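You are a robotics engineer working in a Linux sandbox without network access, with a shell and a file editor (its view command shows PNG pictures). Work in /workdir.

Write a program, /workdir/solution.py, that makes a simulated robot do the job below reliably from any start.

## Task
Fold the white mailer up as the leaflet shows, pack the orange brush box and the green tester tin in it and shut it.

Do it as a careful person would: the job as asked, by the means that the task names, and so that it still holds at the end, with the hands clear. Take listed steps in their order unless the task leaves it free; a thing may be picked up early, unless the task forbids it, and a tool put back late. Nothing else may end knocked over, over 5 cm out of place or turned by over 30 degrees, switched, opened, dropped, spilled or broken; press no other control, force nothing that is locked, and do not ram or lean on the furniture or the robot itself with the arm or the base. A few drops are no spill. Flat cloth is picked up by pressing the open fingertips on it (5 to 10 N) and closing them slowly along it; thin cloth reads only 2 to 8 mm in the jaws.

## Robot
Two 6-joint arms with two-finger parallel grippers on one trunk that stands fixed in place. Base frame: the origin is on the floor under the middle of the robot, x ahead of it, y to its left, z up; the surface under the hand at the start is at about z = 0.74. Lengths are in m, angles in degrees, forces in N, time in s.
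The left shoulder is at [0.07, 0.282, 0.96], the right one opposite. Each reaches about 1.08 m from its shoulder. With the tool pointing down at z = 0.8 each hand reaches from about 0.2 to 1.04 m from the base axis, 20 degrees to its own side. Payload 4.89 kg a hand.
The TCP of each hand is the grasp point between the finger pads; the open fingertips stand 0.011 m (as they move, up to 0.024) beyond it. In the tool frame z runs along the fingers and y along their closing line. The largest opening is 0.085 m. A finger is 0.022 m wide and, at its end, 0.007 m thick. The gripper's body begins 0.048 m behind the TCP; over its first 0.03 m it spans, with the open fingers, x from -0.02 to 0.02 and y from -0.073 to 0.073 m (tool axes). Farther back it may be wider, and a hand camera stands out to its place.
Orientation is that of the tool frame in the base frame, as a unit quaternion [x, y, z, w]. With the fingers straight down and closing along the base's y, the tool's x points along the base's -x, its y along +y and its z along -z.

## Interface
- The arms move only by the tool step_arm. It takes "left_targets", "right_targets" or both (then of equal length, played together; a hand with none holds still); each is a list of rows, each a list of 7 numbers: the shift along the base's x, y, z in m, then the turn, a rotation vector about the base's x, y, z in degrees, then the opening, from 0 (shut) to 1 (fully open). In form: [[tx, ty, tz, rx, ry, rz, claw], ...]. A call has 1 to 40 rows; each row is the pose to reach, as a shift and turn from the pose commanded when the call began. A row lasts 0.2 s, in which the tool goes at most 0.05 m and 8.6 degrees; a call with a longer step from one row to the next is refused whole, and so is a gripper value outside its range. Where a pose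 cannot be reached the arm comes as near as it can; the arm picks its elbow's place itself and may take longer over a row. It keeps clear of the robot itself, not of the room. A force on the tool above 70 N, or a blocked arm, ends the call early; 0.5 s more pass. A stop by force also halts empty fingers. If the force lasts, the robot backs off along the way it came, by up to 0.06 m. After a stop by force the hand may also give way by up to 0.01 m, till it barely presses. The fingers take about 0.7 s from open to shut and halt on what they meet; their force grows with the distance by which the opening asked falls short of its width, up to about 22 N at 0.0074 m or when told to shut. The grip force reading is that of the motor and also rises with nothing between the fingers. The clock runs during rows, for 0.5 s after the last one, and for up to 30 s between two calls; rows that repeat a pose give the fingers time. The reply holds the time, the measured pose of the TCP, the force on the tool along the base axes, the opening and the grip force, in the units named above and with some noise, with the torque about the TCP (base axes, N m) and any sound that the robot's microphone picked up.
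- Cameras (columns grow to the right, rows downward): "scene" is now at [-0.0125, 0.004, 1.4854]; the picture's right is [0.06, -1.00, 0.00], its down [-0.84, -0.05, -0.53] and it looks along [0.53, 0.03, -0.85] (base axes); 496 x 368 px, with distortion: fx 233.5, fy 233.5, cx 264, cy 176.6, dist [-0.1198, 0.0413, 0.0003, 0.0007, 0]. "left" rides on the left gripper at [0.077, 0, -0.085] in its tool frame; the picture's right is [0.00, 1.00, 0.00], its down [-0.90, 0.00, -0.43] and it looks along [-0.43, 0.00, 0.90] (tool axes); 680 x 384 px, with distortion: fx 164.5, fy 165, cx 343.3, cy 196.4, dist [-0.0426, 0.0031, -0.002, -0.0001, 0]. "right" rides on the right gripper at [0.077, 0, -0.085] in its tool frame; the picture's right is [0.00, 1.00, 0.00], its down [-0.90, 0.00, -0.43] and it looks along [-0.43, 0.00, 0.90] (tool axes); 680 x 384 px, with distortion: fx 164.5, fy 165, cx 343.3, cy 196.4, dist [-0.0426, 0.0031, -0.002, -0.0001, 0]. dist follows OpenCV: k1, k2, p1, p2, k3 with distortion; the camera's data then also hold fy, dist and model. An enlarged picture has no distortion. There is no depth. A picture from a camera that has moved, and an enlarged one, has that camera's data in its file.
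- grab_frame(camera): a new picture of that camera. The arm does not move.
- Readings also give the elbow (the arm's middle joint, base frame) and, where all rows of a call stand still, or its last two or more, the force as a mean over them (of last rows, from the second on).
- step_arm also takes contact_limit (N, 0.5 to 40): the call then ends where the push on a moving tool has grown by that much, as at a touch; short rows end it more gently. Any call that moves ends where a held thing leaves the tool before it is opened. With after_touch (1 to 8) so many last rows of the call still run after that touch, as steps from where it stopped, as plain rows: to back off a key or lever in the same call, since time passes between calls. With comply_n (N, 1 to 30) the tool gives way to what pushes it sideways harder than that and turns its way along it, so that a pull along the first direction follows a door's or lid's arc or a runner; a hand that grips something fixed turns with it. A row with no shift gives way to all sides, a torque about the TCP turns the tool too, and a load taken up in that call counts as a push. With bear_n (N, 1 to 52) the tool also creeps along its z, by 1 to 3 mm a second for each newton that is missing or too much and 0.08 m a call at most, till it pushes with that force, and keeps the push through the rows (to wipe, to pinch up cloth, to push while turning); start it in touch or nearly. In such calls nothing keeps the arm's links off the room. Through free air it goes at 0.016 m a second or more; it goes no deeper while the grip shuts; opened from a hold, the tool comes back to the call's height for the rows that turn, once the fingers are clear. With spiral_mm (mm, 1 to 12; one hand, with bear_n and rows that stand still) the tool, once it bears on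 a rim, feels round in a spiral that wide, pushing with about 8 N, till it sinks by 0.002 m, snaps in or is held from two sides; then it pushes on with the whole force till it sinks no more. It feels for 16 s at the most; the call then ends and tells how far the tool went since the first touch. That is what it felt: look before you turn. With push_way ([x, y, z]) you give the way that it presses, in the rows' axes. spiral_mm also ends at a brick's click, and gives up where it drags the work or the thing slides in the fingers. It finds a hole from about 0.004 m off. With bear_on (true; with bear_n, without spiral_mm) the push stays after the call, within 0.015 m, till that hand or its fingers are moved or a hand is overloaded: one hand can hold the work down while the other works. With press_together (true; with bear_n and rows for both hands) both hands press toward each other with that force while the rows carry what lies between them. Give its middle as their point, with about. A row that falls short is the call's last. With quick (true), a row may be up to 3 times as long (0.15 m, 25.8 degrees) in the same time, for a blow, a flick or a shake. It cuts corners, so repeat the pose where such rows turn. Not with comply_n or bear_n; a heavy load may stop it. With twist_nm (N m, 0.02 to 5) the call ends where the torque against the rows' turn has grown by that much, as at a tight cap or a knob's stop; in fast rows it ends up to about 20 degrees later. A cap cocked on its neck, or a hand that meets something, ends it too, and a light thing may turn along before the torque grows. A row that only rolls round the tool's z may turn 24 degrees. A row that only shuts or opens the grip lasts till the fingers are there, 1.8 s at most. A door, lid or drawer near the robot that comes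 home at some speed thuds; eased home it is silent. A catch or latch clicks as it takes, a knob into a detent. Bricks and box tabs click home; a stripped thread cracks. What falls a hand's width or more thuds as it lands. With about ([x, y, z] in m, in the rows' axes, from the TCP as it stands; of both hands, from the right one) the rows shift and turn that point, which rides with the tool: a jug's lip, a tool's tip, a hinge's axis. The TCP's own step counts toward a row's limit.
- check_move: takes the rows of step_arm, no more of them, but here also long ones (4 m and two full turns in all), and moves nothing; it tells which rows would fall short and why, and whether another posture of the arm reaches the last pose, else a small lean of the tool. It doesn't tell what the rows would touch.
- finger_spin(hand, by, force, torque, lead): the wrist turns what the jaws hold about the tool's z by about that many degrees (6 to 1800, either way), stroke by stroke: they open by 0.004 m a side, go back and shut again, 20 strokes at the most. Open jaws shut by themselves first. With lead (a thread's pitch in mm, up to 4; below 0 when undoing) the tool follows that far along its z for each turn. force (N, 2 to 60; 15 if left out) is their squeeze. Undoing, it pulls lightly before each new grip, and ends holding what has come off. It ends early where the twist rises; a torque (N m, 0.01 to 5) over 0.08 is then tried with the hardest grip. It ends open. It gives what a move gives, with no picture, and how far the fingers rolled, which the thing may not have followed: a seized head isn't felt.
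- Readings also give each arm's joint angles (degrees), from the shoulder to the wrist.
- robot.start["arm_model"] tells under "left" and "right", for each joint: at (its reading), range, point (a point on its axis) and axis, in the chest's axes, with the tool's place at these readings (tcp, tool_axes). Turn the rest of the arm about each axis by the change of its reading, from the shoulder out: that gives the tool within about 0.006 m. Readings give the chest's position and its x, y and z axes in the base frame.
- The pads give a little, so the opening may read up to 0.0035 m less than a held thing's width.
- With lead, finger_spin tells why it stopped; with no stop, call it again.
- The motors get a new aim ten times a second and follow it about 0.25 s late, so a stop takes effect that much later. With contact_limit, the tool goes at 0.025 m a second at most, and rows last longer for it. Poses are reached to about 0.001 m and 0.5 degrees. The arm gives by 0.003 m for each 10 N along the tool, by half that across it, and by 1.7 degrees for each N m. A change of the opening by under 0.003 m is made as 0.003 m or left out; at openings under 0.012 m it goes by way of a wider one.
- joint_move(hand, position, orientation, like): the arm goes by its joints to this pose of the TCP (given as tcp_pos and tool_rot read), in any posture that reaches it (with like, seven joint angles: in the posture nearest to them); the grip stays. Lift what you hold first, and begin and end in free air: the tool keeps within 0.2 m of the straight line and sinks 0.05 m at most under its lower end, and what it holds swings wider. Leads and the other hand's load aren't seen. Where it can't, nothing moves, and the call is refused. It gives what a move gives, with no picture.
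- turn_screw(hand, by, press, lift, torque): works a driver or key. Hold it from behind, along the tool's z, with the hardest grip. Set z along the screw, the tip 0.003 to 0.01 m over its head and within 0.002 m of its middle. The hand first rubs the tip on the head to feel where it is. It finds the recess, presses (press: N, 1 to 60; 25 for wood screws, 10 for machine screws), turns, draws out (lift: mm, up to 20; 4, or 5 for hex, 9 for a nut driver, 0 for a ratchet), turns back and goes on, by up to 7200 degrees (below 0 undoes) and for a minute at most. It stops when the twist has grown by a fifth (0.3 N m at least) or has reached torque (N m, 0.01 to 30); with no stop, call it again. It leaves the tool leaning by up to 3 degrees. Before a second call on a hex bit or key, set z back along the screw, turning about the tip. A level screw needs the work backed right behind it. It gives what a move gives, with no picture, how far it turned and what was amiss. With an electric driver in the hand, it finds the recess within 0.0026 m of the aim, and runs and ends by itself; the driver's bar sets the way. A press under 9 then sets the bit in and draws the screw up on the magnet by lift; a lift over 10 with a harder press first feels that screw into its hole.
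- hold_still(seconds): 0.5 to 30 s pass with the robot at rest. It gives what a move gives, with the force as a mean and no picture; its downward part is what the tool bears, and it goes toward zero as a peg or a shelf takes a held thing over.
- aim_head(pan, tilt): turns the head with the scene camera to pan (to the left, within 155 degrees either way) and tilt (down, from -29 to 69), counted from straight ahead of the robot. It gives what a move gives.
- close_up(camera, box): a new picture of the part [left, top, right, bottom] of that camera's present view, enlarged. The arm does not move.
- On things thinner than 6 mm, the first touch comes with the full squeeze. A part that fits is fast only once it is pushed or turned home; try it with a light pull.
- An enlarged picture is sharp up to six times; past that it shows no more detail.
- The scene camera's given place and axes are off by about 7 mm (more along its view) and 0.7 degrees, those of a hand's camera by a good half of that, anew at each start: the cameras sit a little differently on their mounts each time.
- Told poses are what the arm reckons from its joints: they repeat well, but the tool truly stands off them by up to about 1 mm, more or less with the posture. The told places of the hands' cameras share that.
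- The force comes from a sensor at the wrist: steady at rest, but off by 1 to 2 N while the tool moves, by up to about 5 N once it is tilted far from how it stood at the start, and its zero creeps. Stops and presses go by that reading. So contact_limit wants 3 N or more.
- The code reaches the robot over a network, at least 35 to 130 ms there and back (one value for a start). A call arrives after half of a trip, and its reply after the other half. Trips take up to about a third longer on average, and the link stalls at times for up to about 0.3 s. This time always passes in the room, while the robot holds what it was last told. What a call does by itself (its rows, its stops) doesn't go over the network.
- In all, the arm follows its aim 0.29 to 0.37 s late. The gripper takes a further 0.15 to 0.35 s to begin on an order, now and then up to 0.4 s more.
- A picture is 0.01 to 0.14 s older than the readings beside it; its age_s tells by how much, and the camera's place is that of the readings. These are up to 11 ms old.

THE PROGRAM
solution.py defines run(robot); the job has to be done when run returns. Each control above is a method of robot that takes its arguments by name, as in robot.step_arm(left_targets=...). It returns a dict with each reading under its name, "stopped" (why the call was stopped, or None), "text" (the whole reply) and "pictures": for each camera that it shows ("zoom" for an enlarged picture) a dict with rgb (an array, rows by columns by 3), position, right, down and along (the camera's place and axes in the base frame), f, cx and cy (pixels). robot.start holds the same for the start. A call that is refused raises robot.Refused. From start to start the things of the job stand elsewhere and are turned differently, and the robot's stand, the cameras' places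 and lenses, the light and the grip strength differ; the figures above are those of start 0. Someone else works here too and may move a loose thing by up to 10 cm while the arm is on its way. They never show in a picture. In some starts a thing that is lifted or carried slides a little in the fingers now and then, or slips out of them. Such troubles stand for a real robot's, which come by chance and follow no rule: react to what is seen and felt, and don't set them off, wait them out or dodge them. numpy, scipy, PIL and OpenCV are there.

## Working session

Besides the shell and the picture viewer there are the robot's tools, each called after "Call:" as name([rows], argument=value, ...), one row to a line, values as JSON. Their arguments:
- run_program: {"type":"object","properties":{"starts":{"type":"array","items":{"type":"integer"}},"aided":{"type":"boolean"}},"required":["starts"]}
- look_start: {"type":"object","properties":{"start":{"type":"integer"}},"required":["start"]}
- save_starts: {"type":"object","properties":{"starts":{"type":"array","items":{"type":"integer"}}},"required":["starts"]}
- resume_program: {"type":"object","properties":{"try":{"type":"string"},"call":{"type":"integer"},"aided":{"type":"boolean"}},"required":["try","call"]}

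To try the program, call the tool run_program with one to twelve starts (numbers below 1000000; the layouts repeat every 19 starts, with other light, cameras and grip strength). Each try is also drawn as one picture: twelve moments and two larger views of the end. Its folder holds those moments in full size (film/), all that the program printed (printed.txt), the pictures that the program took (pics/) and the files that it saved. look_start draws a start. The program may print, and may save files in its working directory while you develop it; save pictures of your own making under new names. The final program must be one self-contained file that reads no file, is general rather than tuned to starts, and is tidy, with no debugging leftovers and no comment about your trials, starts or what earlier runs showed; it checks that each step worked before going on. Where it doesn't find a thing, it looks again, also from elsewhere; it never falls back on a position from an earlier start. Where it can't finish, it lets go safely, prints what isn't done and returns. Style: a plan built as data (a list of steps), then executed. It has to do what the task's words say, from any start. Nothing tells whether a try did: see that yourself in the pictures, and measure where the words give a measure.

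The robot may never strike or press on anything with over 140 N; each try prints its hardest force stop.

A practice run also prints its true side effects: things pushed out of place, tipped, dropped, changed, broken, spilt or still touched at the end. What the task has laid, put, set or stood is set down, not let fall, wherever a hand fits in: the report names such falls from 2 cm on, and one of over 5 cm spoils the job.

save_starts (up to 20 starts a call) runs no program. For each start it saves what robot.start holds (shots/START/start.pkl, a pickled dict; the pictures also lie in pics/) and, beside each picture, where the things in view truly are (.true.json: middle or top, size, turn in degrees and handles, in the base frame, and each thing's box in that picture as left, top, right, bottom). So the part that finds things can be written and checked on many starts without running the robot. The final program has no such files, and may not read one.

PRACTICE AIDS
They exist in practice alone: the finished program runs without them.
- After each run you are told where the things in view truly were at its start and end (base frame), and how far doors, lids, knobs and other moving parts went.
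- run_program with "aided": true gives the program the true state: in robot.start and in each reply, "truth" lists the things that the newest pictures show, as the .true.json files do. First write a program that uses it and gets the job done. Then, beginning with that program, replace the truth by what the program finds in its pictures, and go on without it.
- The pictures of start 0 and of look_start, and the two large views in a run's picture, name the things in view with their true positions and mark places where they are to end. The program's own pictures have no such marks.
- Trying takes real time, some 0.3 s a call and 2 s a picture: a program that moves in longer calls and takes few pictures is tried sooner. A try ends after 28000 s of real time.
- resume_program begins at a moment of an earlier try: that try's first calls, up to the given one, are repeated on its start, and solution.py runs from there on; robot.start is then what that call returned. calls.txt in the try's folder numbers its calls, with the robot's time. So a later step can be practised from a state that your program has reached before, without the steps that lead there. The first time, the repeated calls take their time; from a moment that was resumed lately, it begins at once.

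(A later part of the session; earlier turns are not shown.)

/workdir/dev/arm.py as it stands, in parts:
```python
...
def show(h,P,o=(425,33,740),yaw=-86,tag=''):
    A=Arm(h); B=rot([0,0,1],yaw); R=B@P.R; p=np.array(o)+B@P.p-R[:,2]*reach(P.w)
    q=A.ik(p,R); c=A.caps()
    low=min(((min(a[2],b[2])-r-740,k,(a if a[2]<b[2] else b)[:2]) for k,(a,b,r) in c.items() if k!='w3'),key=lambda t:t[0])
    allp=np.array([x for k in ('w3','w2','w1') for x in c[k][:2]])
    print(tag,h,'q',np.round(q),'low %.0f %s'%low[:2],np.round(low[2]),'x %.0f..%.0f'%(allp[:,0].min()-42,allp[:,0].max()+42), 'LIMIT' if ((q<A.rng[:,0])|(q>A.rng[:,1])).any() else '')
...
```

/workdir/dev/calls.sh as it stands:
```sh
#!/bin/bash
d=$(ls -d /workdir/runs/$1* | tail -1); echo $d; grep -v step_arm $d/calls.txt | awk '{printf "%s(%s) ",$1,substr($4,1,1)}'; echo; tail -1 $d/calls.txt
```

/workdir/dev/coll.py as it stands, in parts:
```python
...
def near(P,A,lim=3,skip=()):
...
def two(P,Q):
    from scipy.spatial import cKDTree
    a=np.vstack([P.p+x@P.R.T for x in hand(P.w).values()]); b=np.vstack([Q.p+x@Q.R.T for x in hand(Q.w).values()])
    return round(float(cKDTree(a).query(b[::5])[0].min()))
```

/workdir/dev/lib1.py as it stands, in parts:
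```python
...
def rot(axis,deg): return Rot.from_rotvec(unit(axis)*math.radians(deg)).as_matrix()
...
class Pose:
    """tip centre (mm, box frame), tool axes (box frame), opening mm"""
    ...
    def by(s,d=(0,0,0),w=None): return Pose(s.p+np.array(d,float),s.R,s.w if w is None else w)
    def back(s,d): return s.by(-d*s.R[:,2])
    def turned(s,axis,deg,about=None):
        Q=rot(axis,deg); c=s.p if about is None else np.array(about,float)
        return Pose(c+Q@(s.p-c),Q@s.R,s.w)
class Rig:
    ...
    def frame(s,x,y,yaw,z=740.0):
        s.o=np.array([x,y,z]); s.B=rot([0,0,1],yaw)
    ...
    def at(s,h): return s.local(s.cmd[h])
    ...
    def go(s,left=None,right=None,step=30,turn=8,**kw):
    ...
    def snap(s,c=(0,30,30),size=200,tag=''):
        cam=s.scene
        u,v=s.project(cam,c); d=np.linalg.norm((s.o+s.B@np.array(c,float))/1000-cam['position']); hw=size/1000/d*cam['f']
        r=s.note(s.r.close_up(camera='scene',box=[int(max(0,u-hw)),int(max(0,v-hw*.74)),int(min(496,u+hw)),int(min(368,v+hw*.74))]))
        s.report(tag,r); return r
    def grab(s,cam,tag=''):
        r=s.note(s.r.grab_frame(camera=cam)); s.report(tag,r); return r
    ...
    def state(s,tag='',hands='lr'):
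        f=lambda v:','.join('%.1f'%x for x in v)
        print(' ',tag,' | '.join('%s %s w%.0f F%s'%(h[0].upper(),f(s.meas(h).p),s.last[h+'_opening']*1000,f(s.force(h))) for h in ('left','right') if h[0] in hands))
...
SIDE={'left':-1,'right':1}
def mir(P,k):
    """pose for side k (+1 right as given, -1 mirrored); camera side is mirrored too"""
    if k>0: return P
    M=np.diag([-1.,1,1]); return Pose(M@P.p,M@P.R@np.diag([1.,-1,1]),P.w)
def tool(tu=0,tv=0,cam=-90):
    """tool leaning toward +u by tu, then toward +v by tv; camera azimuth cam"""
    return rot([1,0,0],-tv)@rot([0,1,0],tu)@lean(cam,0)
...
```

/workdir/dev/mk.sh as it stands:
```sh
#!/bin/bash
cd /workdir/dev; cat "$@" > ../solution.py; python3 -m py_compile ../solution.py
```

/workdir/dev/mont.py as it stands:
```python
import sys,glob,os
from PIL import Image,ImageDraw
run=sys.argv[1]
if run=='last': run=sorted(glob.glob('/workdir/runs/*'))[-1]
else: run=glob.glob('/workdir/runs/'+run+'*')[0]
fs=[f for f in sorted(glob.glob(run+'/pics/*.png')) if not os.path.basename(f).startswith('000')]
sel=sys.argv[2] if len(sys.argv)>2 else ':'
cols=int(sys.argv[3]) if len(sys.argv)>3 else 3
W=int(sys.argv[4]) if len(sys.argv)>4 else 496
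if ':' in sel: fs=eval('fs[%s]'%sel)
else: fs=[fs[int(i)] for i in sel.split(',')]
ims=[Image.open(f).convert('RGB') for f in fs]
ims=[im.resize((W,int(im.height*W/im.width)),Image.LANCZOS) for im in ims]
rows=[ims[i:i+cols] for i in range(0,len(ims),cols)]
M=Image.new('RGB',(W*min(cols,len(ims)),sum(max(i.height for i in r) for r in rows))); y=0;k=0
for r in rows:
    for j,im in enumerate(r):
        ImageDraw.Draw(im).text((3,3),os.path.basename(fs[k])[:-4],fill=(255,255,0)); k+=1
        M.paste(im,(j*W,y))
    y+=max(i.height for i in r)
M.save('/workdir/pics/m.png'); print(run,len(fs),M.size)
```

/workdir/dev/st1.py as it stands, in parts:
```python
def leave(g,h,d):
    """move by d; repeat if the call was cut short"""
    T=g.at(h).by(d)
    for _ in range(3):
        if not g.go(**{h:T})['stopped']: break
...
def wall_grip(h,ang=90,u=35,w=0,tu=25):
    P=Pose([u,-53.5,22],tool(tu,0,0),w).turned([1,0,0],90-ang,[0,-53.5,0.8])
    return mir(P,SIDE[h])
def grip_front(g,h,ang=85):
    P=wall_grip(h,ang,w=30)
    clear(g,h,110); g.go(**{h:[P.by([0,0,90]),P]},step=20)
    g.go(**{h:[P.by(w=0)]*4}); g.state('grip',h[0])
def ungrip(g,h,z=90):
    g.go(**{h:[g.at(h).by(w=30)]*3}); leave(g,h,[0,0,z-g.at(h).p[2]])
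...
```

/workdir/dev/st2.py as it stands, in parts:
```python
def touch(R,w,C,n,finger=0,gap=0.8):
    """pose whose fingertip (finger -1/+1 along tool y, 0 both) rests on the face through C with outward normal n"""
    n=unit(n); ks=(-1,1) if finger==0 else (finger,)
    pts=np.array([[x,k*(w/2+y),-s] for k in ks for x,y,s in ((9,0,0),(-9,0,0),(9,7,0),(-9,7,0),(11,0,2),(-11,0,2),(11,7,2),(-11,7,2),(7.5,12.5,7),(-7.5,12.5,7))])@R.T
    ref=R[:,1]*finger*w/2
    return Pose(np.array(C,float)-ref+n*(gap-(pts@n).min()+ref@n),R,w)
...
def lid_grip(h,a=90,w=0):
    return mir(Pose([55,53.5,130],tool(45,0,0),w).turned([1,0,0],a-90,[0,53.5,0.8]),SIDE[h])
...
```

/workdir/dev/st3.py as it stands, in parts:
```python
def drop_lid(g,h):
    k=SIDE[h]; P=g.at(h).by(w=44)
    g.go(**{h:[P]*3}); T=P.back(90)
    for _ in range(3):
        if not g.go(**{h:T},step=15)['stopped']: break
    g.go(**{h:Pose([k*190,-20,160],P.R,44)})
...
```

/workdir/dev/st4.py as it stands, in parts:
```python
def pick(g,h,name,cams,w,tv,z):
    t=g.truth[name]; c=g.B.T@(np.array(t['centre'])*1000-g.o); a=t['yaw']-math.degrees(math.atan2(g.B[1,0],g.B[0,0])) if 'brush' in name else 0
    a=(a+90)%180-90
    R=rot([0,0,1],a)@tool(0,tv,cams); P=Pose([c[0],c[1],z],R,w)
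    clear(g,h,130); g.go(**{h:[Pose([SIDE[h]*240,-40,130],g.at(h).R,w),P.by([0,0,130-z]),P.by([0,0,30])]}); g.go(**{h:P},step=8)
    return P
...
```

```bash
cd /workdir/dev; python3 mont.py 036 -8: 3 496; tail -30 ../runs/036*/calls.txt
```

```text
/workdir/runs/036_start1 8 (1488, 1107)
215 426.4 s close_up
216 426.5 s grab_frame
217 427.4 s step_arm
218 432.7 s step_arm
219 434.1 s step_arm
220 436.4 s step_arm
221 443.1 s step_arm
222 443.2 s close_up
223 445.5 s step_arm
224 445.6 s close_up
225 447.3 s step_arm
226 450.2 s step_arm
227 450.2 s close_up
228 455.3 s step_arm
229 455.4 s close_up
230 457.9 s step_arm
231 458.0 s close_up
232 461.3 s step_arm
233 462.2 s step_arm
234 465.6 s step_arm
235 467.1 s step_arm
236 468.8 s step_arm
237 470.8 s step_arm
238 470.9 s close_up
239 479.6 s step_arm
240 488.3 s step_arm
241 493.0 s step_arm
242 494.5 s step_arm
243 499.0 s step_arm
244 499.1 s close_up
```

View /workdir/pics/m.png

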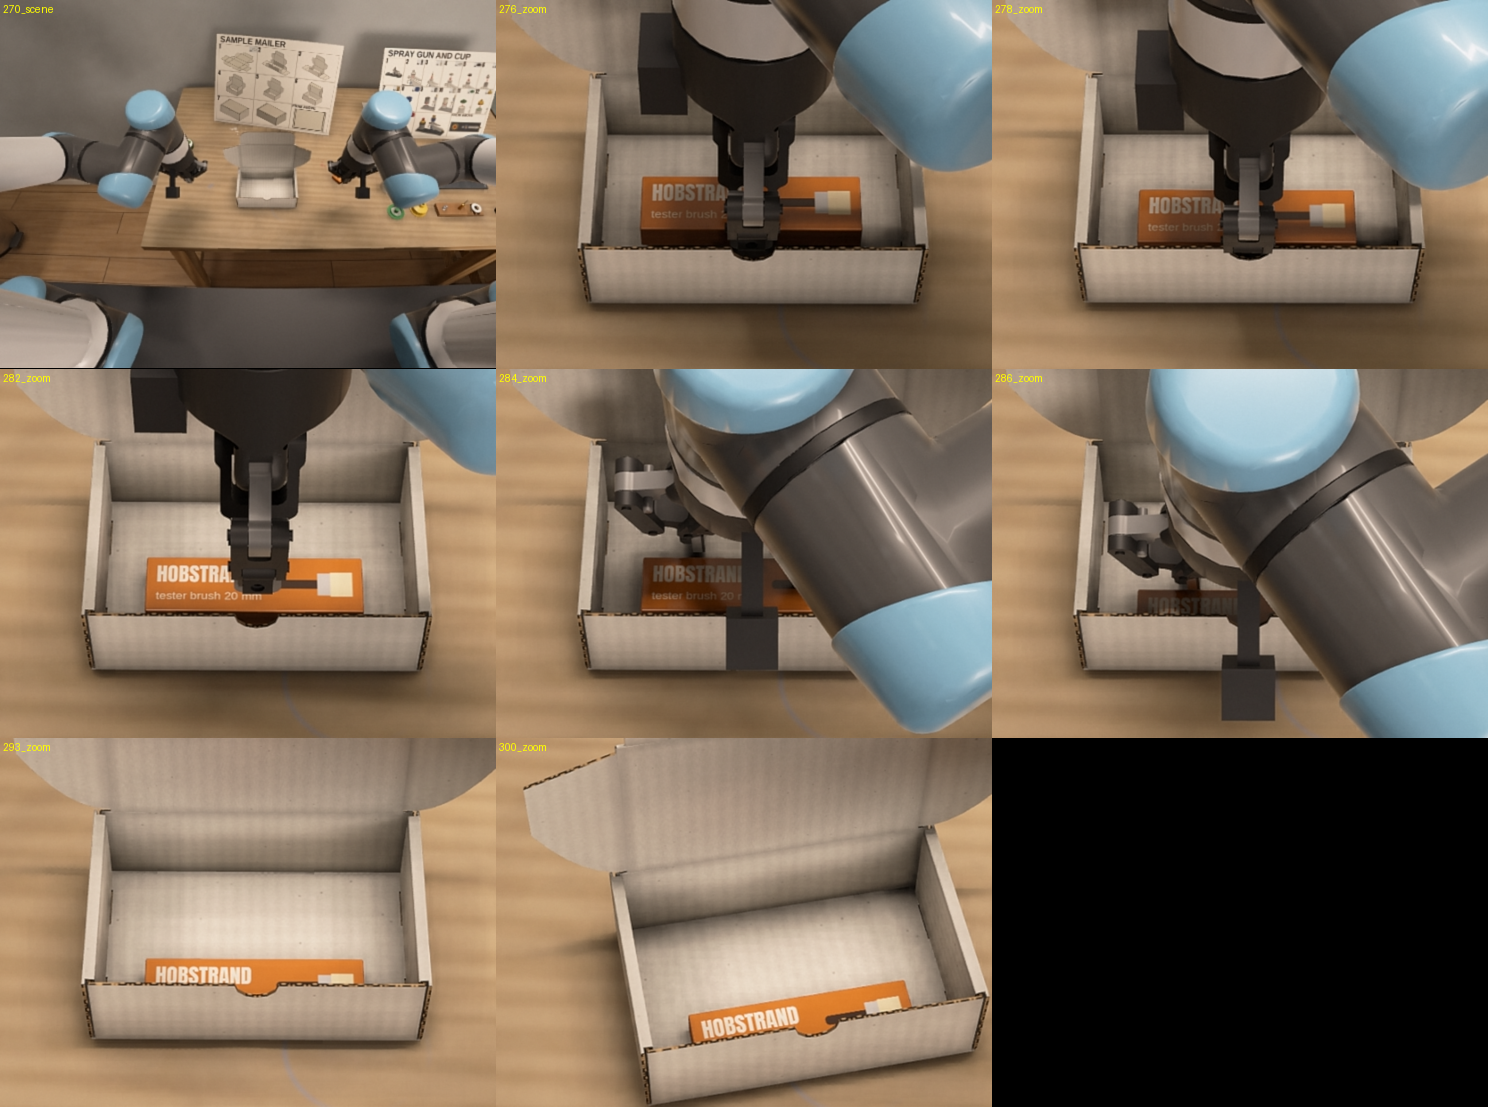

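```bash
cd /workdir/dev; cat > e.py <<'EOF'
def run(robot):
    g=Rig(robot); g.frame(468,-2,-90); h='left'
    g.cmd[h]=(*g.cmd[h][:2],80); P=g.at(h); print(P.p); g.snap(P.p,90,'before'); g.grab('left')
    r=g.go(**{h:[P.by(w=48)]*5}); g.state('grip','l'); print(r['left_grasp_force']); g.snap(P.p,90,'grip')
    P=g.at(h)
    r=g.go(**{h:[P.by([0,0,90])]},step=20); print(r['stopped'],r['left_grasp_force']); g.state('lift','l'); g.snap(P.p,120,'lift'); g.grab('left')
EOF
./mk.sh lib1.py st1.py st2.py st3.py st4.py e.py
```

```text
(no output)
```

Call:
resume_program(try="036_start1", call=235, aided=true)

```text
start 1: the program ran to its end; ended at 471 s after 8 calls; force stops 0; side effects: order tin is still touched; picture: runs/037_start1/film.png
truly, at the start (base frame, m): white mailer middle [0.422, 0.033, 0.741], turned -86.0 degrees; orange brush box middle [0.543, -0.263, 0.748], turned -52.0 degrees; white mailer inside top [0.426, 0.033, 0.742], turned -86.0 degrees; green tester tin middle [0.65, 0.277, 0.748], turned -140.0 degrees; grey outer cup middle [0.575, -0.385, 0.772], turned -90.0 degrees; mailer leaflet middle [0.825, -0.032, 0.873], turned -102.0 degrees; light switch rocker middle [0.986, 0.5, 1.193], turned to 7.0 degrees (shut -7.0, open 7.0); white cup liner middle [0.485, -0.38, 0.769], turned -90.0 degrees; white mailer right lid wing middle [0.59, -0.054, 0.741], turned to 0.0 degrees (shut 90.0, open 0.0); black cup collar middle [0.625, -0.48, 0.748], turned 90.0 degrees; white mailer right back ear middle [0.508, -0.069, 0.741], turned to 0.0 degrees (shut 90.0, open 0.0); white mailer right inner wall middle [0.433, -0.138, 0.741], turned to 0.0 degrees (shut 90.0, open 0.0); white mailer right wall top middle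 [0.431, -0.109, 0.741], turned to 0.0 degrees (shut 90.0, open 0.0); white mailer tuck flap middle [0.658, 0.048, 0.741], turned to -0.0 degrees (shut 90.0, open 0.0); spray gun leaflet middle [0.794, -0.59, 0.873], turned -90.0 degrees; white mailer right outer wall middle [0.429, -0.08, 0.741], turned to -0.0 degrees (shut 90.0, open 0.0)
truly, at the end (base frame, m): white mailer middle [0.468, -0.002, 0.741], turned -90.0 degrees; orange brush box middle [0.437, -0.002, 0.75], turned -90.0 degrees; white mailer inside top [0.472, -0.002, 0.742], turned -90.0 degrees; green tester tin middle [0.65, 0.277, 0.838], turned -140.0 degrees; white mailer right lid wing middle [0.522, -0.1, 0.849], turned to 8.3 degrees (shut 90.0, open 0.0); white mailer right wall top middle [0.468, -0.086, 0.795], turned to 95.7 degrees (shut 90.0, open 0.0); white mailer right outer wall middle [0.468, -0.089, 0.768], turned to 89.5 degrees (shut 90.0, open 0.0); white mailer right inner wall middle [0.468, -0.084, 0.768], turned to 84.6 degrees (shut 90.0, open 0.0); white cup liner middle [0.485, -0.38, 0.769], turned -90.0 degrees; white mailer left lid wing middle [0.525, 0.095, 0.849], turned to 0.1 degrees (shut 90.0, open 0.0); green strainer middle [0.395, -0.385, 0.751], turned -90.0 degrees; white mailer tuck flap middle [0.527, -0.003, 0.924], turned to 0.4 degrees (shut 90.0, open 0.0); white mailer lid middle [0.524, -0.003, 0.847], turned to -1.5 degrees (shut 90.0, open 0.0); grey outer cup middle [0.573, -0.37, 0.772], turned -88.0 degrees; white mailer front wall middle [0.415, -0.002, 0.768], turned to 89.5 degrees (shut 90.0, open 0.0); white mailer left back ear middle [0.499, 0.081, 0.767], turned to 89.5 degrees (shut 90.0, open 0.0)
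truly, parts that move: light switch rocker turns from -7 (shut) to 7 (open) degrees: 7 at the start, 7 to 7 on the way, 7 at the end; white mailer right lid wing turns from 90 (shut) to 0 (open) degrees: 0 at the start, 0 to 8.3 on the way, 8.3 at the end; white mailer right back ear turns from 90 (shut) to 0 (open) degrees: 0 at the start, 0 to 89.5 on the way, 89.5 at the end; white mailer right inner wall turns from 90 (shut) to 0 (open) degrees: 0 at the start, 0 to 84.6 on the way, 84.6 at the end; white mailer right wall top turns from 90 (shut) to 0 (open) degrees: 0 at the start, 0 to 95.7 on the way, 95.7 at the end; white mailer tuck flap turns from 90 (shut) to 0 (open) degrees: -0 at the start, -0 to 0.4 on the way, 0.4 at the end; white mailer right outer wall turns from 90 (shut) to 0 (open) degrees: -0 at the start, -0 to 89.6 on the way, 89.5 at the end; white mailer left lid wing turns from 90 (shut) to 0 (open) degrees: 0.1 at the start, 0.1 to 0.1 on the way, 0.1 at the end
[-279.   182.6    8. ]
[before] BOX 0,0,1 yaw -90 tilt 0; Rwing 8; Rwall top 96; Router 90; Rinner 85; Rback ear 90; lid -2; Lback ear 90
[] BOX 0,0,1 yaw -90 tilt 0; Rwing 8; Rwall top 96; Router 90; Rinner 85; lid -2; Lback ear 90; front 90
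  grip L -279.1,182.1,9.7 w54 F1.2,0.9,0.5
20.9
[grip] BOX 0,0,1 yaw -90 tilt 0; Rwing 8; Rwall top 96; Router 90; Rinner 85; Lback ear 90; lid -2; front 90
None 20.6
  lift L -279.2,181.7,99.0 w54 F1.1,1.5,-1.0
[lift] BOX 0,0,1 yaw -90 tilt 0; Rwing 8; Rwall top 96; Router 90; Rinner 85; lid -2; front 90; Lback ear 90
[] BOX 0,0,1 yaw -90 tilt 0; Rwing 8; Rwall top 96; Router 90; Rinner 85; lid -2; front 90; Lback ear 90
```

```bash
cd /workdir/dev; cat > st5.py <<'EOF'
def wing_pose(th):
    t=math.radians(th); e=np.array([math.cos(t),-math.sin(t),0]); n=np.array([math.sin(t),math.cos(t),0])
    return touch(rot([0,0,1],np.interp(th,[0,60,150],[12,0,-35]))@tool(50,0,-90),0,np.array([77.5,54,90])+30*e,n)
def flap_pose(b,u=25):
    t=math.radians(b); e=np.array([0,-math.sin(t),math.cos(t)]); n=np.array([0,e[2],-e[1]])
    return touch(tool(40,np.interp(b,[0,60],[15,0]),-90),0,np.array([u,53.5,158.5])+34*e,n)
EOF
cat > t1.py <<'EOF'
from coll import *
for f in ('st1','st2','st5'): exec(open(f+'.py').read())
A=dict(front=89,back=89,lid=1,Rwing=0,Lwing=0)
for s in 'LR': A.update({s+'fear':90,s+'bear':90,s+'outer':90,s+'top':88,s+'inner':91})
for b in (-20,0,20,40,60,80,100,115):
    P=flap_pose(b); print('flap',b,P.p,near(P,dict(A,tuck=max(b,0)),6),two(P,lid_grip('left')))
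print(near(lid_grip('left'),dict(A,tuck=110),6))
for th in (-25,0,20,40,60,80,100,120,135,150,160):
    P=wing_pose(th); print('wing',th,P.p,near(P,dict(A,tuck=60,Rwing=max(th,0)),6),two(P,lid_grip('left')),two(P,wall_grip('left')))
print(near(wall_grip('left'),dict(A,tuck=60,Lwing=90),8))
EOF
python3 t1.py
```

```text
flap -20 [ 25.   76.7 186.2]  87
flap 0 [ 25.   65.7 192.5] tip+/tuck 0.2 pad+/tuck 1.4 tip-/tuck -0.8 pad-/tuck 0.2 89
flap 20 [ 25.   53.  194.5] tip+/tuck 1.1 pad+/tuck 3.4 tip-/tuck -0.8 pad-/tuck 1.1 90
flap 40 [ 25.   39.8 191.4] tip+/tuck 2.0 pad+/tuck 5.2 tip-/tuck -0.8 pad-/tuck 1.5 88
flap 60 [ 25.   28.7 183.5] tip+/tuck 2.7 tip-/tuck -0.8 pad-/tuck 1.2 85
flap 80 [ 25.   21.2 171.1] tip+/tuck 3.5 tip-/tuck -0.8 pad-/tuck 1.1 80
flap 100 [ 25.   18.8 159.3] tip+/tuck 3.8 tip-/tuck -0.6 pad-/tuck 1.4 76
flap 115 [ 25.  19. 152.] tip+/tuck 3.8 tip-/tuck -0.3 pad-/tuck 2.0 74
tip+/lid -0.7 pad+/lid 0.1 pad+/tuck -0.8 pad+/Lwing 0.1 link+/lid 4.0 link+/Lwing 1.8 tip-/lid 0.1 pad-/lid 0.1 pad-/tuck -0.8 pad-/Lwing 0.1 link-/lid 5.2 link-/Lwing 2.9
wing -25 [99.2 78.3 90. ]  150 169
wing 0 [107.5  66.2  90. ] tip+/Rwing -0.4 pad+/Rwing 0.5 link+/Rwing 5.1 tip-/Rwing 0.5 pad-/Rwing 1.4 156 170
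wing 20 [109.8  54.9  90. ] tip+/Rwing -0.4 pad+/Rwing 1.7 tip-/Rwing 1.7 pad-/Rwing 3.9 158 167
wing 40 [107.4  43.   90. ] tip+/Rwing -0.3 pad+/Rwing 2.4 tip-/Rwing 2.8 156 160
wing 60 [100.5  32.6  90. ] tip+/Rwing -0.2 pad+/Rwing 2.1 tip-/Rwing 3.7 150 149
wing 80 [90.4 25.8 90. ] tip+/Rwing -0.1 pad+/Rwing 2.1 tip-/Rwing 4.2 142 137
wing 100 [78.3 23.4 90. ] tip+/Rwing 0.1 pad+/Rwing 2.0 tip-/Rwing 4.6 131 124
wing 120 [68.  24.9 90. ] tip+/Rwing 0.2 pad+/Rwing 2.2 tip-/Rwing 4.7 120 114
wing 135 [61.6 27.4 90. ] tip+/Rwing 0.3 pad+/Rwing 2.5 tip-/Rwing 4.6 113 109
wing 150 [55.9 31.5 90. ] tip+/Rwing 0.4 pad+/Rwing 2.7 tip-/Rwing 4.5 106 100
wing 160 [52.6 34.7 90. ] tip+/Rwing 0.4 pad+/Rwing 2.8 link+/tuck 2.4 tip-/Rwing 4.1 102 97
tip+/front -0.5 pad+/front -0.4 link+/front 1.9 link+/Lwing 3.3 tip-/front -0.5 pad-/front -0.4 link-/front 0.0
```

```bash
cd /workdir/dev; cat >> st5.py <<'EOF'
def lid_grip2(h,a=90,w=0):
    return mir(Pose([55,53.5,112],tool(45,0,0),w).turned([1,0,0],a-90,[0,53.5,0.8]),SIDE[h])
def fold_flap(g,h,top=105):
    k=SIDE[h]; M=lambda P:mir(P,k); P=M(flap_pose(-25))
    g.go(**{h:[Pose([k*200,-20,230],P.R),P.by([k*60,0,45]),P]},step=20)
    g.go(**{h:[M(flap_pose(b)) for b in [*range(0,top,15),top]]},step=5); g.state('flap')
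    g.r.hold_still(seconds=6); g.snap((0,30,120),150,'over')
    g.go(**{h:[M(flap_pose(b)) for b in range(90,29,-15)]+[M(flap_pose(30)).by([k*130,0,20])]},step=10); g.snap((0,30,120),150,'rest')
def fold_wing(g,h,top=155):
    k=SIDE[h]; M=lambda P:mir(P,k); P=M(wing_pose(-25))
    g.go(**{h:[Pose([k*200,0,150],P.R),P.by([k*70,0,30]),P]},step=20)
    g.go(**{h:[M(wing_pose(b)) for b in [*range(0,top,15),top]]},step=5); g.state('wing')
    g.r.hold_still(seconds=6); g.snap((k*40,30,100),150,'over')
    g.go(**{h:[M(wing_pose(b)) for b in range(135,59,-15)]+[M(wing_pose(60)).by([k*100,0,40])]},step=10); g.snap((0,30,120),150,'rest')
EOF
cat > e.py <<'EOF'
def run(robot):
    g=Rig(robot); g.frame(468,-2,-90); h='left'
    g.cmd[h]=(*g.cmd[h][:2],48); P=g.at(h); Q=Pose([0,21,9.6],P.R,48)
    assert not g.go(**{h:[Q.by([-230,-50,90]),Q.by([0,-50,90]),Q.by([0,0,60]),Q.by([0,0,8])]},step=20)['stopped']; g.snap((0,0,30),130,'above')
    g.go(**{h:Q.by([0,0,-2])},step=2,contact_limit=3); g.state('set','l')
    P=g.at(h).by([0,0,0.5],w=66); g.go(**{h:[P]*4})
    g.go(**{h:[P.by([0,-5,50]),P.by([0,-40,100]),P.by([-200,-60,130])]},step=20); g.snap((0,0,30),130,'packed')
    P=lid_grip2(h,89,44)
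    g.go(**{h:[P.back(110),P]},step=15); g.go(**{h:[P.by(w=0)]*5}); g.state('lid','l')
    fold_flap(g,'right'); fold_wing(g,'right')
    drop_lid(g,'left'); g.snap((0,30,100),150,'free')
    grip_front(g,'right',89); fold_wing(g,'left'); ungrip(g,'right',60); g.go(right=g.at('right').by([60,-60,60])); g.snap((0,30,100),150,'free')
EOF
./mk.sh lib1.py st1.py st2.py st3.py st4.py st5.py e.py; ./calls.sh 037 | tail -1
cat > t1.py <<'EOF'
from coll import *
for f in ('st1','st2','st5'): exec(open(f+'.py').read())
A=dict(front=89,back=89,lid=1,Rwing=90,Lwing=0,tuck=60)
for s in 'LR': A.update({s+'fear':90,s+'bear':90,s+'outer':90,s+'top':88,s+'inner':91})
for z in (0,30,60,90):
    print(z,near(wall_grip('right',w=30).by([0,0,z]),A,8))
EOF
python3 t1.py
```

```text
243 471.0 s grab_frame
0 link-/Rwing 0.3
30 link-/Rwing -0.3
60 
90 
```

```bash
cd /workdir/dev; cat > t1.py <<'EOF'
from coll import *
for f in ('st1','st2','st5'): exec(open(f+'.py').read())
A=dict(front=89,back=89,lid=1,Rwing=95,Lwing=0,tuck=62)
for s in 'LR': A.update({s+'fear':90,s+'bear':90,s+'outer':90,s+'top':88,s+'inner':91})
for u,tu,zz in ((25,10,22),(25,15,25),(25,55,36),(35,50,36)):
  G=Pose([u,-53.5,zz],tool(tu,0,0),24)
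  print(u,tu,[near(G.by([0,0,z]),A,10) for z in (0,20,40)],[two(G.by(w=0),mir(wing_pose(t),-1)) for t in (100,135,155)])
EOF
python3 t1.py
```

```text
25 10 ['', '', ''] [91, 75, 60]
25 15 ['', '', ''] [101, 83, 69]
25 55 ['link-/Rfear 1.8 link-/Router 0.7 link-/Rtop -0.8 link-/Rinner -0.8', '', 'link-/Rwing 9.3'] [122, 110, 107]
35 50 ['pad-/Rtop 9.5 pad-/Rinner 9.0 link-/Rfear 0.3 link-/Router -0.5 link-/Rtop -0.8 link-/Rinner -0.7', '', ''] [129, 117, 114]
```

```bash
cd /workdir/dev; python3 - <<'EOF'
s=open('e.py').read()
s=s.replace("grip_front(g,'right',89); fold_wing(g,'left'); ungrip(g,'right',60); g.go(right=g.at('right').by([60,-60,60]))","G=Pose([25,-53.5,25],tool(15,0,0),24); g.go(right=[G.by([150,-30,70]),G.by([0,-10,70]),G.by([0,0,40]),G],step=20); g.go(right=[G.by(w=0)]*5); fold_wing(g,'left'); g.go(right=[G]*3); leave(g,'right',[0,0,45]); g.go(right=g.at('right').by([60,-60,60]))")
open('e.py','w').write(s)
EOF
./mk.sh lib1.py st1.py st2.py st3.py st4.py st5.py e.py
```

```text
(no output)
```

Call:
resume_program(try="037_start1", call=243, aided=true)

```text
start 1: the program crashed; ended at 473 s after 2 calls; force stops 0; side effects: none; picture: runs/038_start1/film.png
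truly, at the start (base frame, m): white mailer middle [0.422, 0.033, 0.741], turned -86.0 degrees; orange brush box middle [0.543, -0.263, 0.748], turned -52.0 degrees; white mailer inside top [0.426, 0.033, 0.742], turned -86.0 degrees; green tester tin middle [0.65, 0.277, 0.748], turned -140.0 degrees; grey outer cup middle [0.575, -0.385, 0.772], turned -90.0 degrees; mailer leaflet middle [0.825, -0.032, 0.873], turned -102.0 degrees; light switch rocker middle [0.986, 0.5, 1.193], turned to 7.0 degrees (shut -7.0, open 7.0); white cup liner middle [0.485, -0.38, 0.769], turned -90.0 degrees; white mailer right lid wing middle [0.59, -0.054, 0.741], turned to 0.0 degrees (shut 90.0, open 0.0); black cup collar middle [0.625, -0.48, 0.748], turned 90.0 degrees; white mailer right back ear middle [0.508, -0.069, 0.741], turned to 0.0 degrees (shut 90.0, open 0.0); white mailer right inner wall middle [0.433, -0.138, 0.741], turned to 0.0 degrees (shut 90.0, open 0.0); white mailer right wall top middle [0.431, -0.109, 0.741], turned to 0.0 degrees (shut 90.0, open 0.0); white mailer tuck flap middle [0.658, 0.048, 0.741], turned to -0.0 degrees (shut 90.0, open 0.0); spray gun leaflet middle [0.794, -0.59, 0.873], turned -90.0 degrees; white mailer right outer wall middle [0.429, -0.08, 0.741], turned to -0.0 degrees (shut 90.0, open 0.0)
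truly, at the end (base frame, m): white mailer middle [0.468, -0.002, 0.741], turned -90.0 degrees; orange brush box middle [0.437, -0.002, 0.75], turned -90.0 degrees; white mailer inside top [0.472, -0.002, 0.742], turned -90.0 degrees; green tester tin middle [0.582, 0.27, 0.748], turned -131.0 degrees; white mailer left lid wing middle [0.525, 0.095, 0.849], turned to 0.1 degrees (shut 90.0, open 0.0); white mailer right lid wing middle [0.522, -0.1, 0.849], turned to 8.3 degrees (shut 90.0, open 0.0); white mailer right wall top middle [0.468, -0.086, 0.795], turned to 95.7 degrees (shut 90.0, open 0.0); white mailer left wall top middle [0.469, 0.081, 0.795], turned to 95.8 degrees (shut 90.0, open 0.0); white mailer right outer wall middle [0.468, -0.089, 0.768], turned to 89.5 degrees (shut 90.0, open 0.0); white mailer right inner wall middle [0.468, -0.084, 0.768], turned to 84.6 degrees (shut 90.0, open 0.0); white mailer left back ear middle [0.499, 0.081, 0.767], turned to 89.5 degrees (shut 90.0, open 0.0); white mailer left outer wall middle [0.469, 0.084, 0.768], turned to 89.6 degrees (shut 90.0, open 0.0); white mailer left inner wall middle [0.469, 0.079, 0.768], turned to 84.6 degrees (shut 90.0, open 0.0); white cup liner middle [0.485, -0.38, 0.769], turned -90.0 degrees; green strainer middle [0.395, -0.385, 0.751], turned -90.0 degrees; white mailer tuck flap middle [0.527, -0.003, 0.924], turned to 0.4 degrees (shut 90.0, open 0.0)
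truly, parts that move: light switch rocker turns from -7 (shut) to 7 (open) degrees: 7 at the start, 7 to 7 on the way, 7 at the end; white mailer right lid wing turns from 90 (shut) to 0 (open) degrees: 0 at the start, 0 to 8.3 on the way, 8.3 at the end; white mailer right back ear turns from 90 (shut) to 0 (open) degrees: 0 at the start, 0 to 0 on the way, 0 at the end; white mailer right inner wall turns from 90 (shut) to 0 (open) degrees: 0 at the start, 0 to 84.6 on the way, 84.6 at the end; white mailer right wall top turns from 90 (shut) to 0 (open) degrees: 0 at the start, 0 to 95.7 on the way, 95.7 at the end; white mailer tuck flap turns from 90 (shut) to 0 (open) degrees: -0 at the start, -0 to 0.4 on the way, 0.4 at the end; white mailer right outer wall turns from 90 (shut) to 0 (open) degrees: -0 at the start, -0 to 89.5 on the way, 89.5 at the end; white mailer left lid wing turns from 90 (shut) to 0 (open) degrees: 0.1 at the start, 0.1 to 0.1 on the way, 0.1 at the end
  ! heard: thud
Traceback (most recent call last):
  File "solution.py", line 386, in run
    assert not g.go(**{h:[Q.by([-230,-50,90]),Q.by([0,-50,90]),Q.by([0,0,60]),Q.by([0,0,8])]},step=20)['stopped']; g.snap((0,0,30),130,'above')
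           ^^^^^^^^^^^^^^^^^^^^^^^^^^^^^^^^^^^^^^^^^^^^^^^^^^^^^^^^^^^^^^^^^^^^^^^^^^^^^^^^^^^^^^^^^^^^^^^^^^^^^^
AssertionError
```

```bash
cd /workdir/dev; python3 - <<'EOF'
s=open('e.py').read()
s=s.replace("    g.cmd[h]=(*g.cmd[h][:2],48); P=g.at(h);","    P=pick(g,h,'green tester tin',-90,80,-15,7); g.go(**{h:[P.by(w=46)]*5}); P=g.at(h); g.go(**{h:P.by([0,0,90])});").replace("P.R,48)","P.R,46)").replace("21,9.6]","21,8.6]")
open('e.py','w').write(s)
EOF
./mk.sh lib1.py st1.py st2.py st3.py st4.py st5.py e.py; ./calls.sh 038 | tail -1
```

```text
245 472.9 s step_arm
```

Call:
resume_program(try="038_start1", call=245, aided=true)

```text
start 1: the program ran to its end; ended at 594 s after 42 calls; force stops 0; side effects: none; picture: runs/039_start1/film.png
truly, at the start (base frame, m): white mailer middle [0.422, 0.033, 0.741], turned -86.0 degrees; orange brush box middle [0.543, -0.263, 0.748], turned -52.0 degrees; white mailer inside top [0.426, 0.033, 0.742], turned -86.0 degrees; green tester tin middle [0.65, 0.277, 0.748], turned -140.0 degrees; grey outer cup middle [0.575, -0.385, 0.772], turned -90.0 degrees; mailer leaflet middle [0.825, -0.032, 0.873], turned -102.0 degrees; light switch rocker middle [0.986, 0.5, 1.193], turned to 7.0 degrees (shut -7.0, open 7.0); white cup liner middle [0.485, -0.38, 0.769], turned -90.0 degrees; white mailer right lid wing middle [0.59, -0.054, 0.741], turned to 0.0 degrees (shut 90.0, open 0.0); black cup collar middle [0.625, -0.48, 0.748], turned 90.0 degrees; white mailer right back ear middle [0.508, -0.069, 0.741], turned to 0.0 degrees (shut 90.0, open 0.0); white mailer right inner wall middle [0.433, -0.138, 0.741], turned to 0.0 degrees (shut 90.0, open 0.0); white mailer right wall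 top middle [0.431, -0.109, 0.741], turned to 0.0 degrees (shut 90.0, open 0.0); white mailer tuck flap middle [0.658, 0.048, 0.741], turned to -0.0 degrees (shut 90.0, open 0.0); spray gun leaflet middle [0.794, -0.59, 0.873], turned -90.0 degrees; white mailer right outer wall middle [0.429, -0.08, 0.741], turned to -0.0 degrees (shut 90.0, open 0.0)
truly, at the end (base frame, m): white mailer middle [0.468, -0.002, 0.741], turned -90.0 degrees; orange brush box middle [0.436, -0.001, 0.75], turned -90.0 degrees; white mailer inside top [0.472, -0.002, 0.742], turned -90.0 degrees; green tester tin middle [0.488, -0.002, 0.75], turned -137.0 degrees; white mailer left lid wing middle [0.504, 0.077, 0.85], turned to 83.6 degrees (shut 90.0, open 0.0); white mailer right wall top middle [0.468, -0.086, 0.795], turned to 95.1 degrees (shut 90.0, open 0.0); white mailer right lid wing middle [0.504, -0.081, 0.85], turned to 87.6 degrees (shut 90.0, open 0.0); white mailer left wall top middle [0.468, 0.082, 0.795], turned to 95.2 degrees (shut 90.0, open 0.0); white mailer front wall middle [0.415, -0.002, 0.768], turned to 90.1 degrees (shut 90.0, open 0.0); white mailer right outer wall middle [0.468, -0.088, 0.768], turned to 89.5 degrees (shut 90.0, open 0.0); white mailer right inner wall middle [0.468, -0.083, 0.768], turned to 84.2 degrees (shut 90.0, open 0.0); white mailer tuck flap middle [0.506, -0.002, 0.913], turned to 58.0 degrees (shut 90.0, open 0.0); white mailer left outer wall middle [0.468, 0.084, 0.768], turned to 89.5 degrees (shut 90.0, open 0.0); white mailer left inner wall middle [0.468, 0.079, 0.768], turned to 84.2 degrees (shut 90.0, open 0.0); white mailer lid middle [0.524, -0.002, 0.847], turned to -1.3 degrees (shut 90.0, open 0.0); white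 mailer back wall middle [0.522, -0.002, 0.768], turned to 89.3 degrees (shut 90.0, open 0.0)
truly, parts that move: light switch rocker turns from -7 (shut) to 7 (open) degrees: 7 at the start, 7 to 7 on the way, 7 at the end; white mailer right lid wing turns from 90 (shut) to 0 (open) degrees: 0 at the start, 0 to 149 on the way, 87.6 at the end; white mailer right back ear turns from 90 (shut) to 0 (open) degrees: 0 at the start, 0 to 0 on the way, 0 at the end; white mailer right inner wall turns from 90 (shut) to 0 (open) degrees: 0 at the start, 0 to 84.6 on the way, 84.2 at the end; white mailer right wall top turns from 90 (shut) to 0 (open) degrees: 0 at the start, 0 to 95.7 on the way, 95.1 at the end; white mailer tuck flap turns from 90 (shut) to 0 (open) degrees: -0 at the start, -0 to 100.3 on the way, 58 at the end; white mailer right outer wall turns from 90 (shut) to 0 (open) degrees: -0 at the start, -0 to 89.5 on the way, 89.5 at the end; white mailer left lid wing turns from 90 (shut) to 0 (open) degrees: 0.1 at the start, -0.2 to 142.6 on the way, 83.6 at the end
[above] BOX 0,0,1 yaw -90 tilt 0; back 89; front 90; lid -2; Linner 85; Rinner 85; Lback ear 90; Lwall top 96; Rwall top 96; Louter 90; Router 90; Rfront ear 90; Rwing 8
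  set L -0.1,20.7,8.7 w53 F1.0,1.2,1.0
[packed] BOX 0,0,1 yaw -90 tilt 0; Lwall top 96; Rwing 8; Lfront ear 90; Rwall top 96; Louter 90; Linner 85; Lback ear 90; Rfront ear 90; Router 90; Rinner 85
  lid L -54.7,55.6,112.5 w2 F-3.0,1.5,0.7
  flap L -55.6,55.0,112.4 w2 F-2.4,0.7,0.8 | R 25.9,19.0,158.5 w0 F1.3,-0.0,1.8
[over] BOX 0,0,1 yaw -91 tilt 0; tuck flap 100; Lwall top 96; Rwing 8; Lback ear 90; Linner 84; Louter 90; back 90; Rwall top 96; Rinner 84; Router 90
[rest] BOX 0,0,1 yaw -90 tilt 0; tuck flap 58; Lwall top 96; Lback ear 90; Linner 84; Louter 90; back 90; Rwing 8; front 90; Rwall top 96; Rinner 84
  wing L -55.6,55.5,112.4 w2 F-4.0,2.5,0.8 | R 55.1,32.7,90.2 w0 F2.7,-2.4,-2.2
[over] BOX 0,1,1 yaw -90 tilt 0; Rwing 149; Rwall top 95; Rinner 84; Router 90; tuck flap 58; Lwall top 96; Lback ear 90; back 90; Linner 84; Louter 90
[rest] BOX 0,0,1 yaw -90 tilt 0; tuck flap 58; Lwall top 95; Lback ear 90; Linner 84; Louter 90; back 90; Rwing 88; front 90; Rwall top 95; Router 90
[free] BOX 0,0,1 yaw -90 tilt 0; Rwing 88; Rwall top 95; Lwall top 95; Router 90; Rinner 84; Louter 90; Linner 84; Lback ear 90; tuck flap 58
  wing L -54.7,32.1,90.9 w0 F-1.8,1.4,1.1 | R 25.6,-53.5,24.9 w2 F1.8,-0.3,-0.7
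[over] BOX 1,-0,1 yaw -91 tilt 0; Lwing 142; front 90; Lwall top 95; Rwall top 95; Rinner 84; Router 90; lid -2; Lback ear 90; Linner 84; Louter 90; tuck flap 58; back 89
[rest] BOX 0,0,1 yaw -90 tilt 0; front 90; Rwall top 95; Rinner 84; Router 90; back 89; Rwing 88; Linner 84; Lwall top 95; Louter 90; Lback ear 90; Lwing 84
[free] BOX 0,0,1 yaw -90 tilt 0; Lwing 84; Rwall top 95; Rwing 88; Lwall top 95; front 90; Router 90; Rinner 84; tuck flap 58; Louter 90; Lback ear 90; Linner 84
```

```bash
cd /workdir/dev; python3 mont.py 039 -10,-9,-8,-6,-3,-1 3 496; ./calls.sh 039 | tail -1
cat >> st5.py <<'EOF'
def knee(psi,b,r):
    a=math.radians(psi); c=math.radians(psi+b)
    return np.array([0,53.5-104.5*math.sin(a)-r*math.sin(c),54+104.5*math.cos(a)+r*math.cos(c)]),np.array([0,math.cos(c),math.sin(c)])
def shut_pose(psi,b,r=24,w=70,tv=0):
    C,n=knee(psi,b,r); R=tool(0,tv,0)
    return Pose(C+n*0.8+np.array([0,w/2*math.cos(math.radians(tv)),-w/2*math.sin(math.radians(tv))]),R,w)
def backstop(h): return mir(Pose([0,54.3+11.5,32],tool(50,6,-90),0),SIDE[h])
EOF
cat > t1.py <<'EOF'
from coll import *
for f in ('st1','st2','st5'): exec(open(f+'.py').read())
A=dict(front=89,back=89,lid=1,Rwing=88,Lwing=88,tuck=62)
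for s in 'LR': A.update({s+'fear':90,s+'bear':90,s+'outer':90,s+'top':88,s+'inner':91})
S=backstop('left'); print(near(S,A,8))
for psi,b in ((0,50),(0,72),(15,75),(30,80),(45,92),(55,102),(62,107),(67,106),(72,103)):
    P=shut_pose(psi,b); print(psi,b,P.p,near(P,dict(A,lid=psi,tuck=b),10),two(P,S))
EOF
python3 t1.py
```

```text
/workdir/runs/039_start1 6 (1488, 738)
287 593.5 s close_up
tip+/back -0.4 pad+/back -0.0 pad+/lid 1.9 link+/back -0.8 link+/lid -0.6 link+/Lbear 0.8 link+/Louter 1.0 link+/Ltop 5.4 link+/Linner 4.7 link+/Lwing -0.5 tip-/back 0.1 pad-/back 0.4 pad-/lid 1.9 link-/back 6.5 link-/lid -0.8 link-/Lwing 0.7 body/lid 0.4 body/Lwing 0.3 cam/Lwing -0.8
0 50 [  0.   70.6 174.5] tip+/tuck -0.8 pad+/tuck -0.8 47
0 72 [  0.   65.9 166.7] tip+/tuck -0.8 pad+/tuck 0.5 39
15 75 [  0.   37.5 155.7] tip+/tuck -0.8 pad+/tuck 5.1 27
30 80 [  0.   13.4 137. ] tip+/tuck -0.7 pad+/tuck 6.4 20
45 92 [  0.   -2.3 110.9] tip+/tuck -0.2 pad+/tuck 5.3 24
55 102 [ 0.  -7.2 92.2] tip+/tuck 0.5 pad+/tuck 3.7 16
62 107 [ 0.  -9.1 79.7] tip+/tuck 0.9 pad+/lid 6.4 pad+/tuck 2.5 tip-/lid 7.1 15
67 106 [  0.  -11.4  71.1] tip+/tuck 0.9 pad+/lid 4.6 pad+/tuck 2.0 tip-/lid 1.6 pad-/lid 8.9 14
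72 103 [  0.  -13.8  62.5] tip+/front 7.9 tip+/tuck 0.8 pad+/lid 3.6 pad+/tuck 1.7 tip-/lid -0.7 pad-/lid 3.2 14
```

View /workdir/pics/m.png

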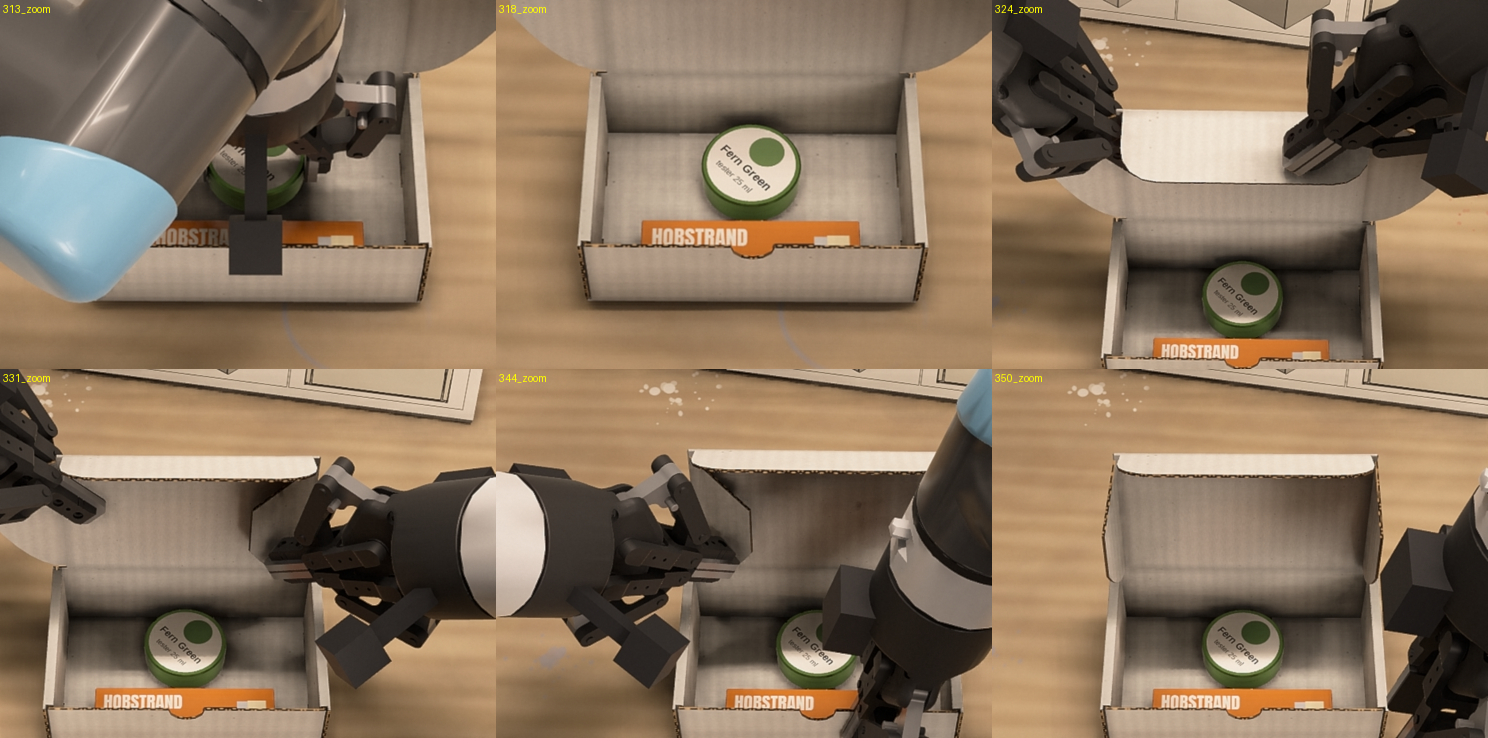

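```bash
cd /workdir/dev; python3 - <<'EOF'
s=open('st5.py').read()
s=s[:s.index('def backstop')]+'''def backstop(h): return mir(touch(rot([0,0,1],16)@tool(60,0,-90),0,[10,53.5,32],[0,1,0]),SIDE[h])
'''
open('st5.py','w').write(s)
EOF
python3 t1.py; python3 - <<'EOF'
from arm import *
for f in ('st1','st2','st5'): exec(open(f+'.py').read())
show('left',backstop('left'),(468,-2,740),-90); print(backstop('left').p)
EOF
```

```text
tip+/back 0.4 pad+/back 1.8 link+/back 3.1 link+/lid 4.2 tip-/back -0.7 pad-/back 0.7 pad-/lid 5.9 link-/back 2.0 link-/lid 0.9
0 50 [  0.   70.6 174.5] tip+/tuck -0.8 pad+/tuck -0.8 64
0 72 [  0.   65.9 166.7] tip+/tuck -0.8 pad+/tuck 0.5 57
15 75 [  0.   37.5 155.7] tip+/tuck -0.8 pad+/tuck 5.1 50
30 80 [  0.   13.4 137. ] tip+/tuck -0.7 pad+/tuck 6.4 47
45 92 [  0.   -2.3 110.9] tip+/tuck -0.2 pad+/tuck 5.3 44
55 102 [ 0.  -7.2 92.2] tip+/tuck 0.5 pad+/tuck 3.7 39
62 107 [ 0.  -9.1 79.7] tip+/tuck 0.9 pad+/lid 6.4 pad+/tuck 2.5 tip-/lid 7.1 38
67 106 [  0.  -11.4  71.1] tip+/tuck 0.9 pad+/lid 4.6 pad+/tuck 2.0 tip-/lid 1.6 pad-/lid 8.9 37
72 103 [  0.  -13.8  62.5] tip+/front 7.9 tip+/tuck 0.8 pad+/lid 3.6 pad+/tuck 1.7 tip-/lid -0.7 pad-/lid 3.2 34
 left q [  6.  41. 112. 136.  31. -20.] low 123 w2 [597. 230.] x 441..644 
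[-10.   65.4  32. ]
```

```bash
cd /workdir/dev; cat >> st5.py <<'EOF'
def shut_pose(psi,b,r=24,w=70,tv=0):
    C,n=knee(psi,b,r)
    return touch(tool(0,tv,0),w,C,n,1)
def shut(g):
    S=backstop('left'); h='right'
    g.go(left=[Pose([-200,60,150],S.R),S.by([-120,35,40]),S.by([0,15,0]),S.by([0,1,0])],step=20)
    P=shut_pose(0,50); g.go(right=[Pose([130,-60,230],P.R,70),P.by([0,0,50]),P],step=20)
    for A in (((0,65),(8,72),(15,75)),((22,78),(30,82)),((38,88),(45,94)),((50,99),(55,104)),((59,107),(62,108)),((67,107),),((72,104),)):
        g.go(right=[shut_pose(*a) for a in A],step=4); g.state(str(A[-1])); g.snap((0,0,70),130,'')
    P=g.at(h).by([0,-7.5,0],w=85)
    g.go(right=[P]*3); g.state('open'); g.snap((0,0,60),130,'')
    P=Pose([0,P.p[1],55.5],P.R,85); g.go(right=P,step=2); g.state('down'); g.snap((0,0,60),130,'')
    g.r.hold_still(seconds=6); leave(g,h,[0,0,40]); g.snap((0,0,60),130,'let go')
EOF
cat > e.py <<'EOF'
def run(robot):
    g=Rig(robot); g.frame(468,-2,-90)
    shut(g)
EOF
./mk.sh lib1.py st1.py st2.py st3.py st4.py st5.py e.py
```

```text
(no output)
```

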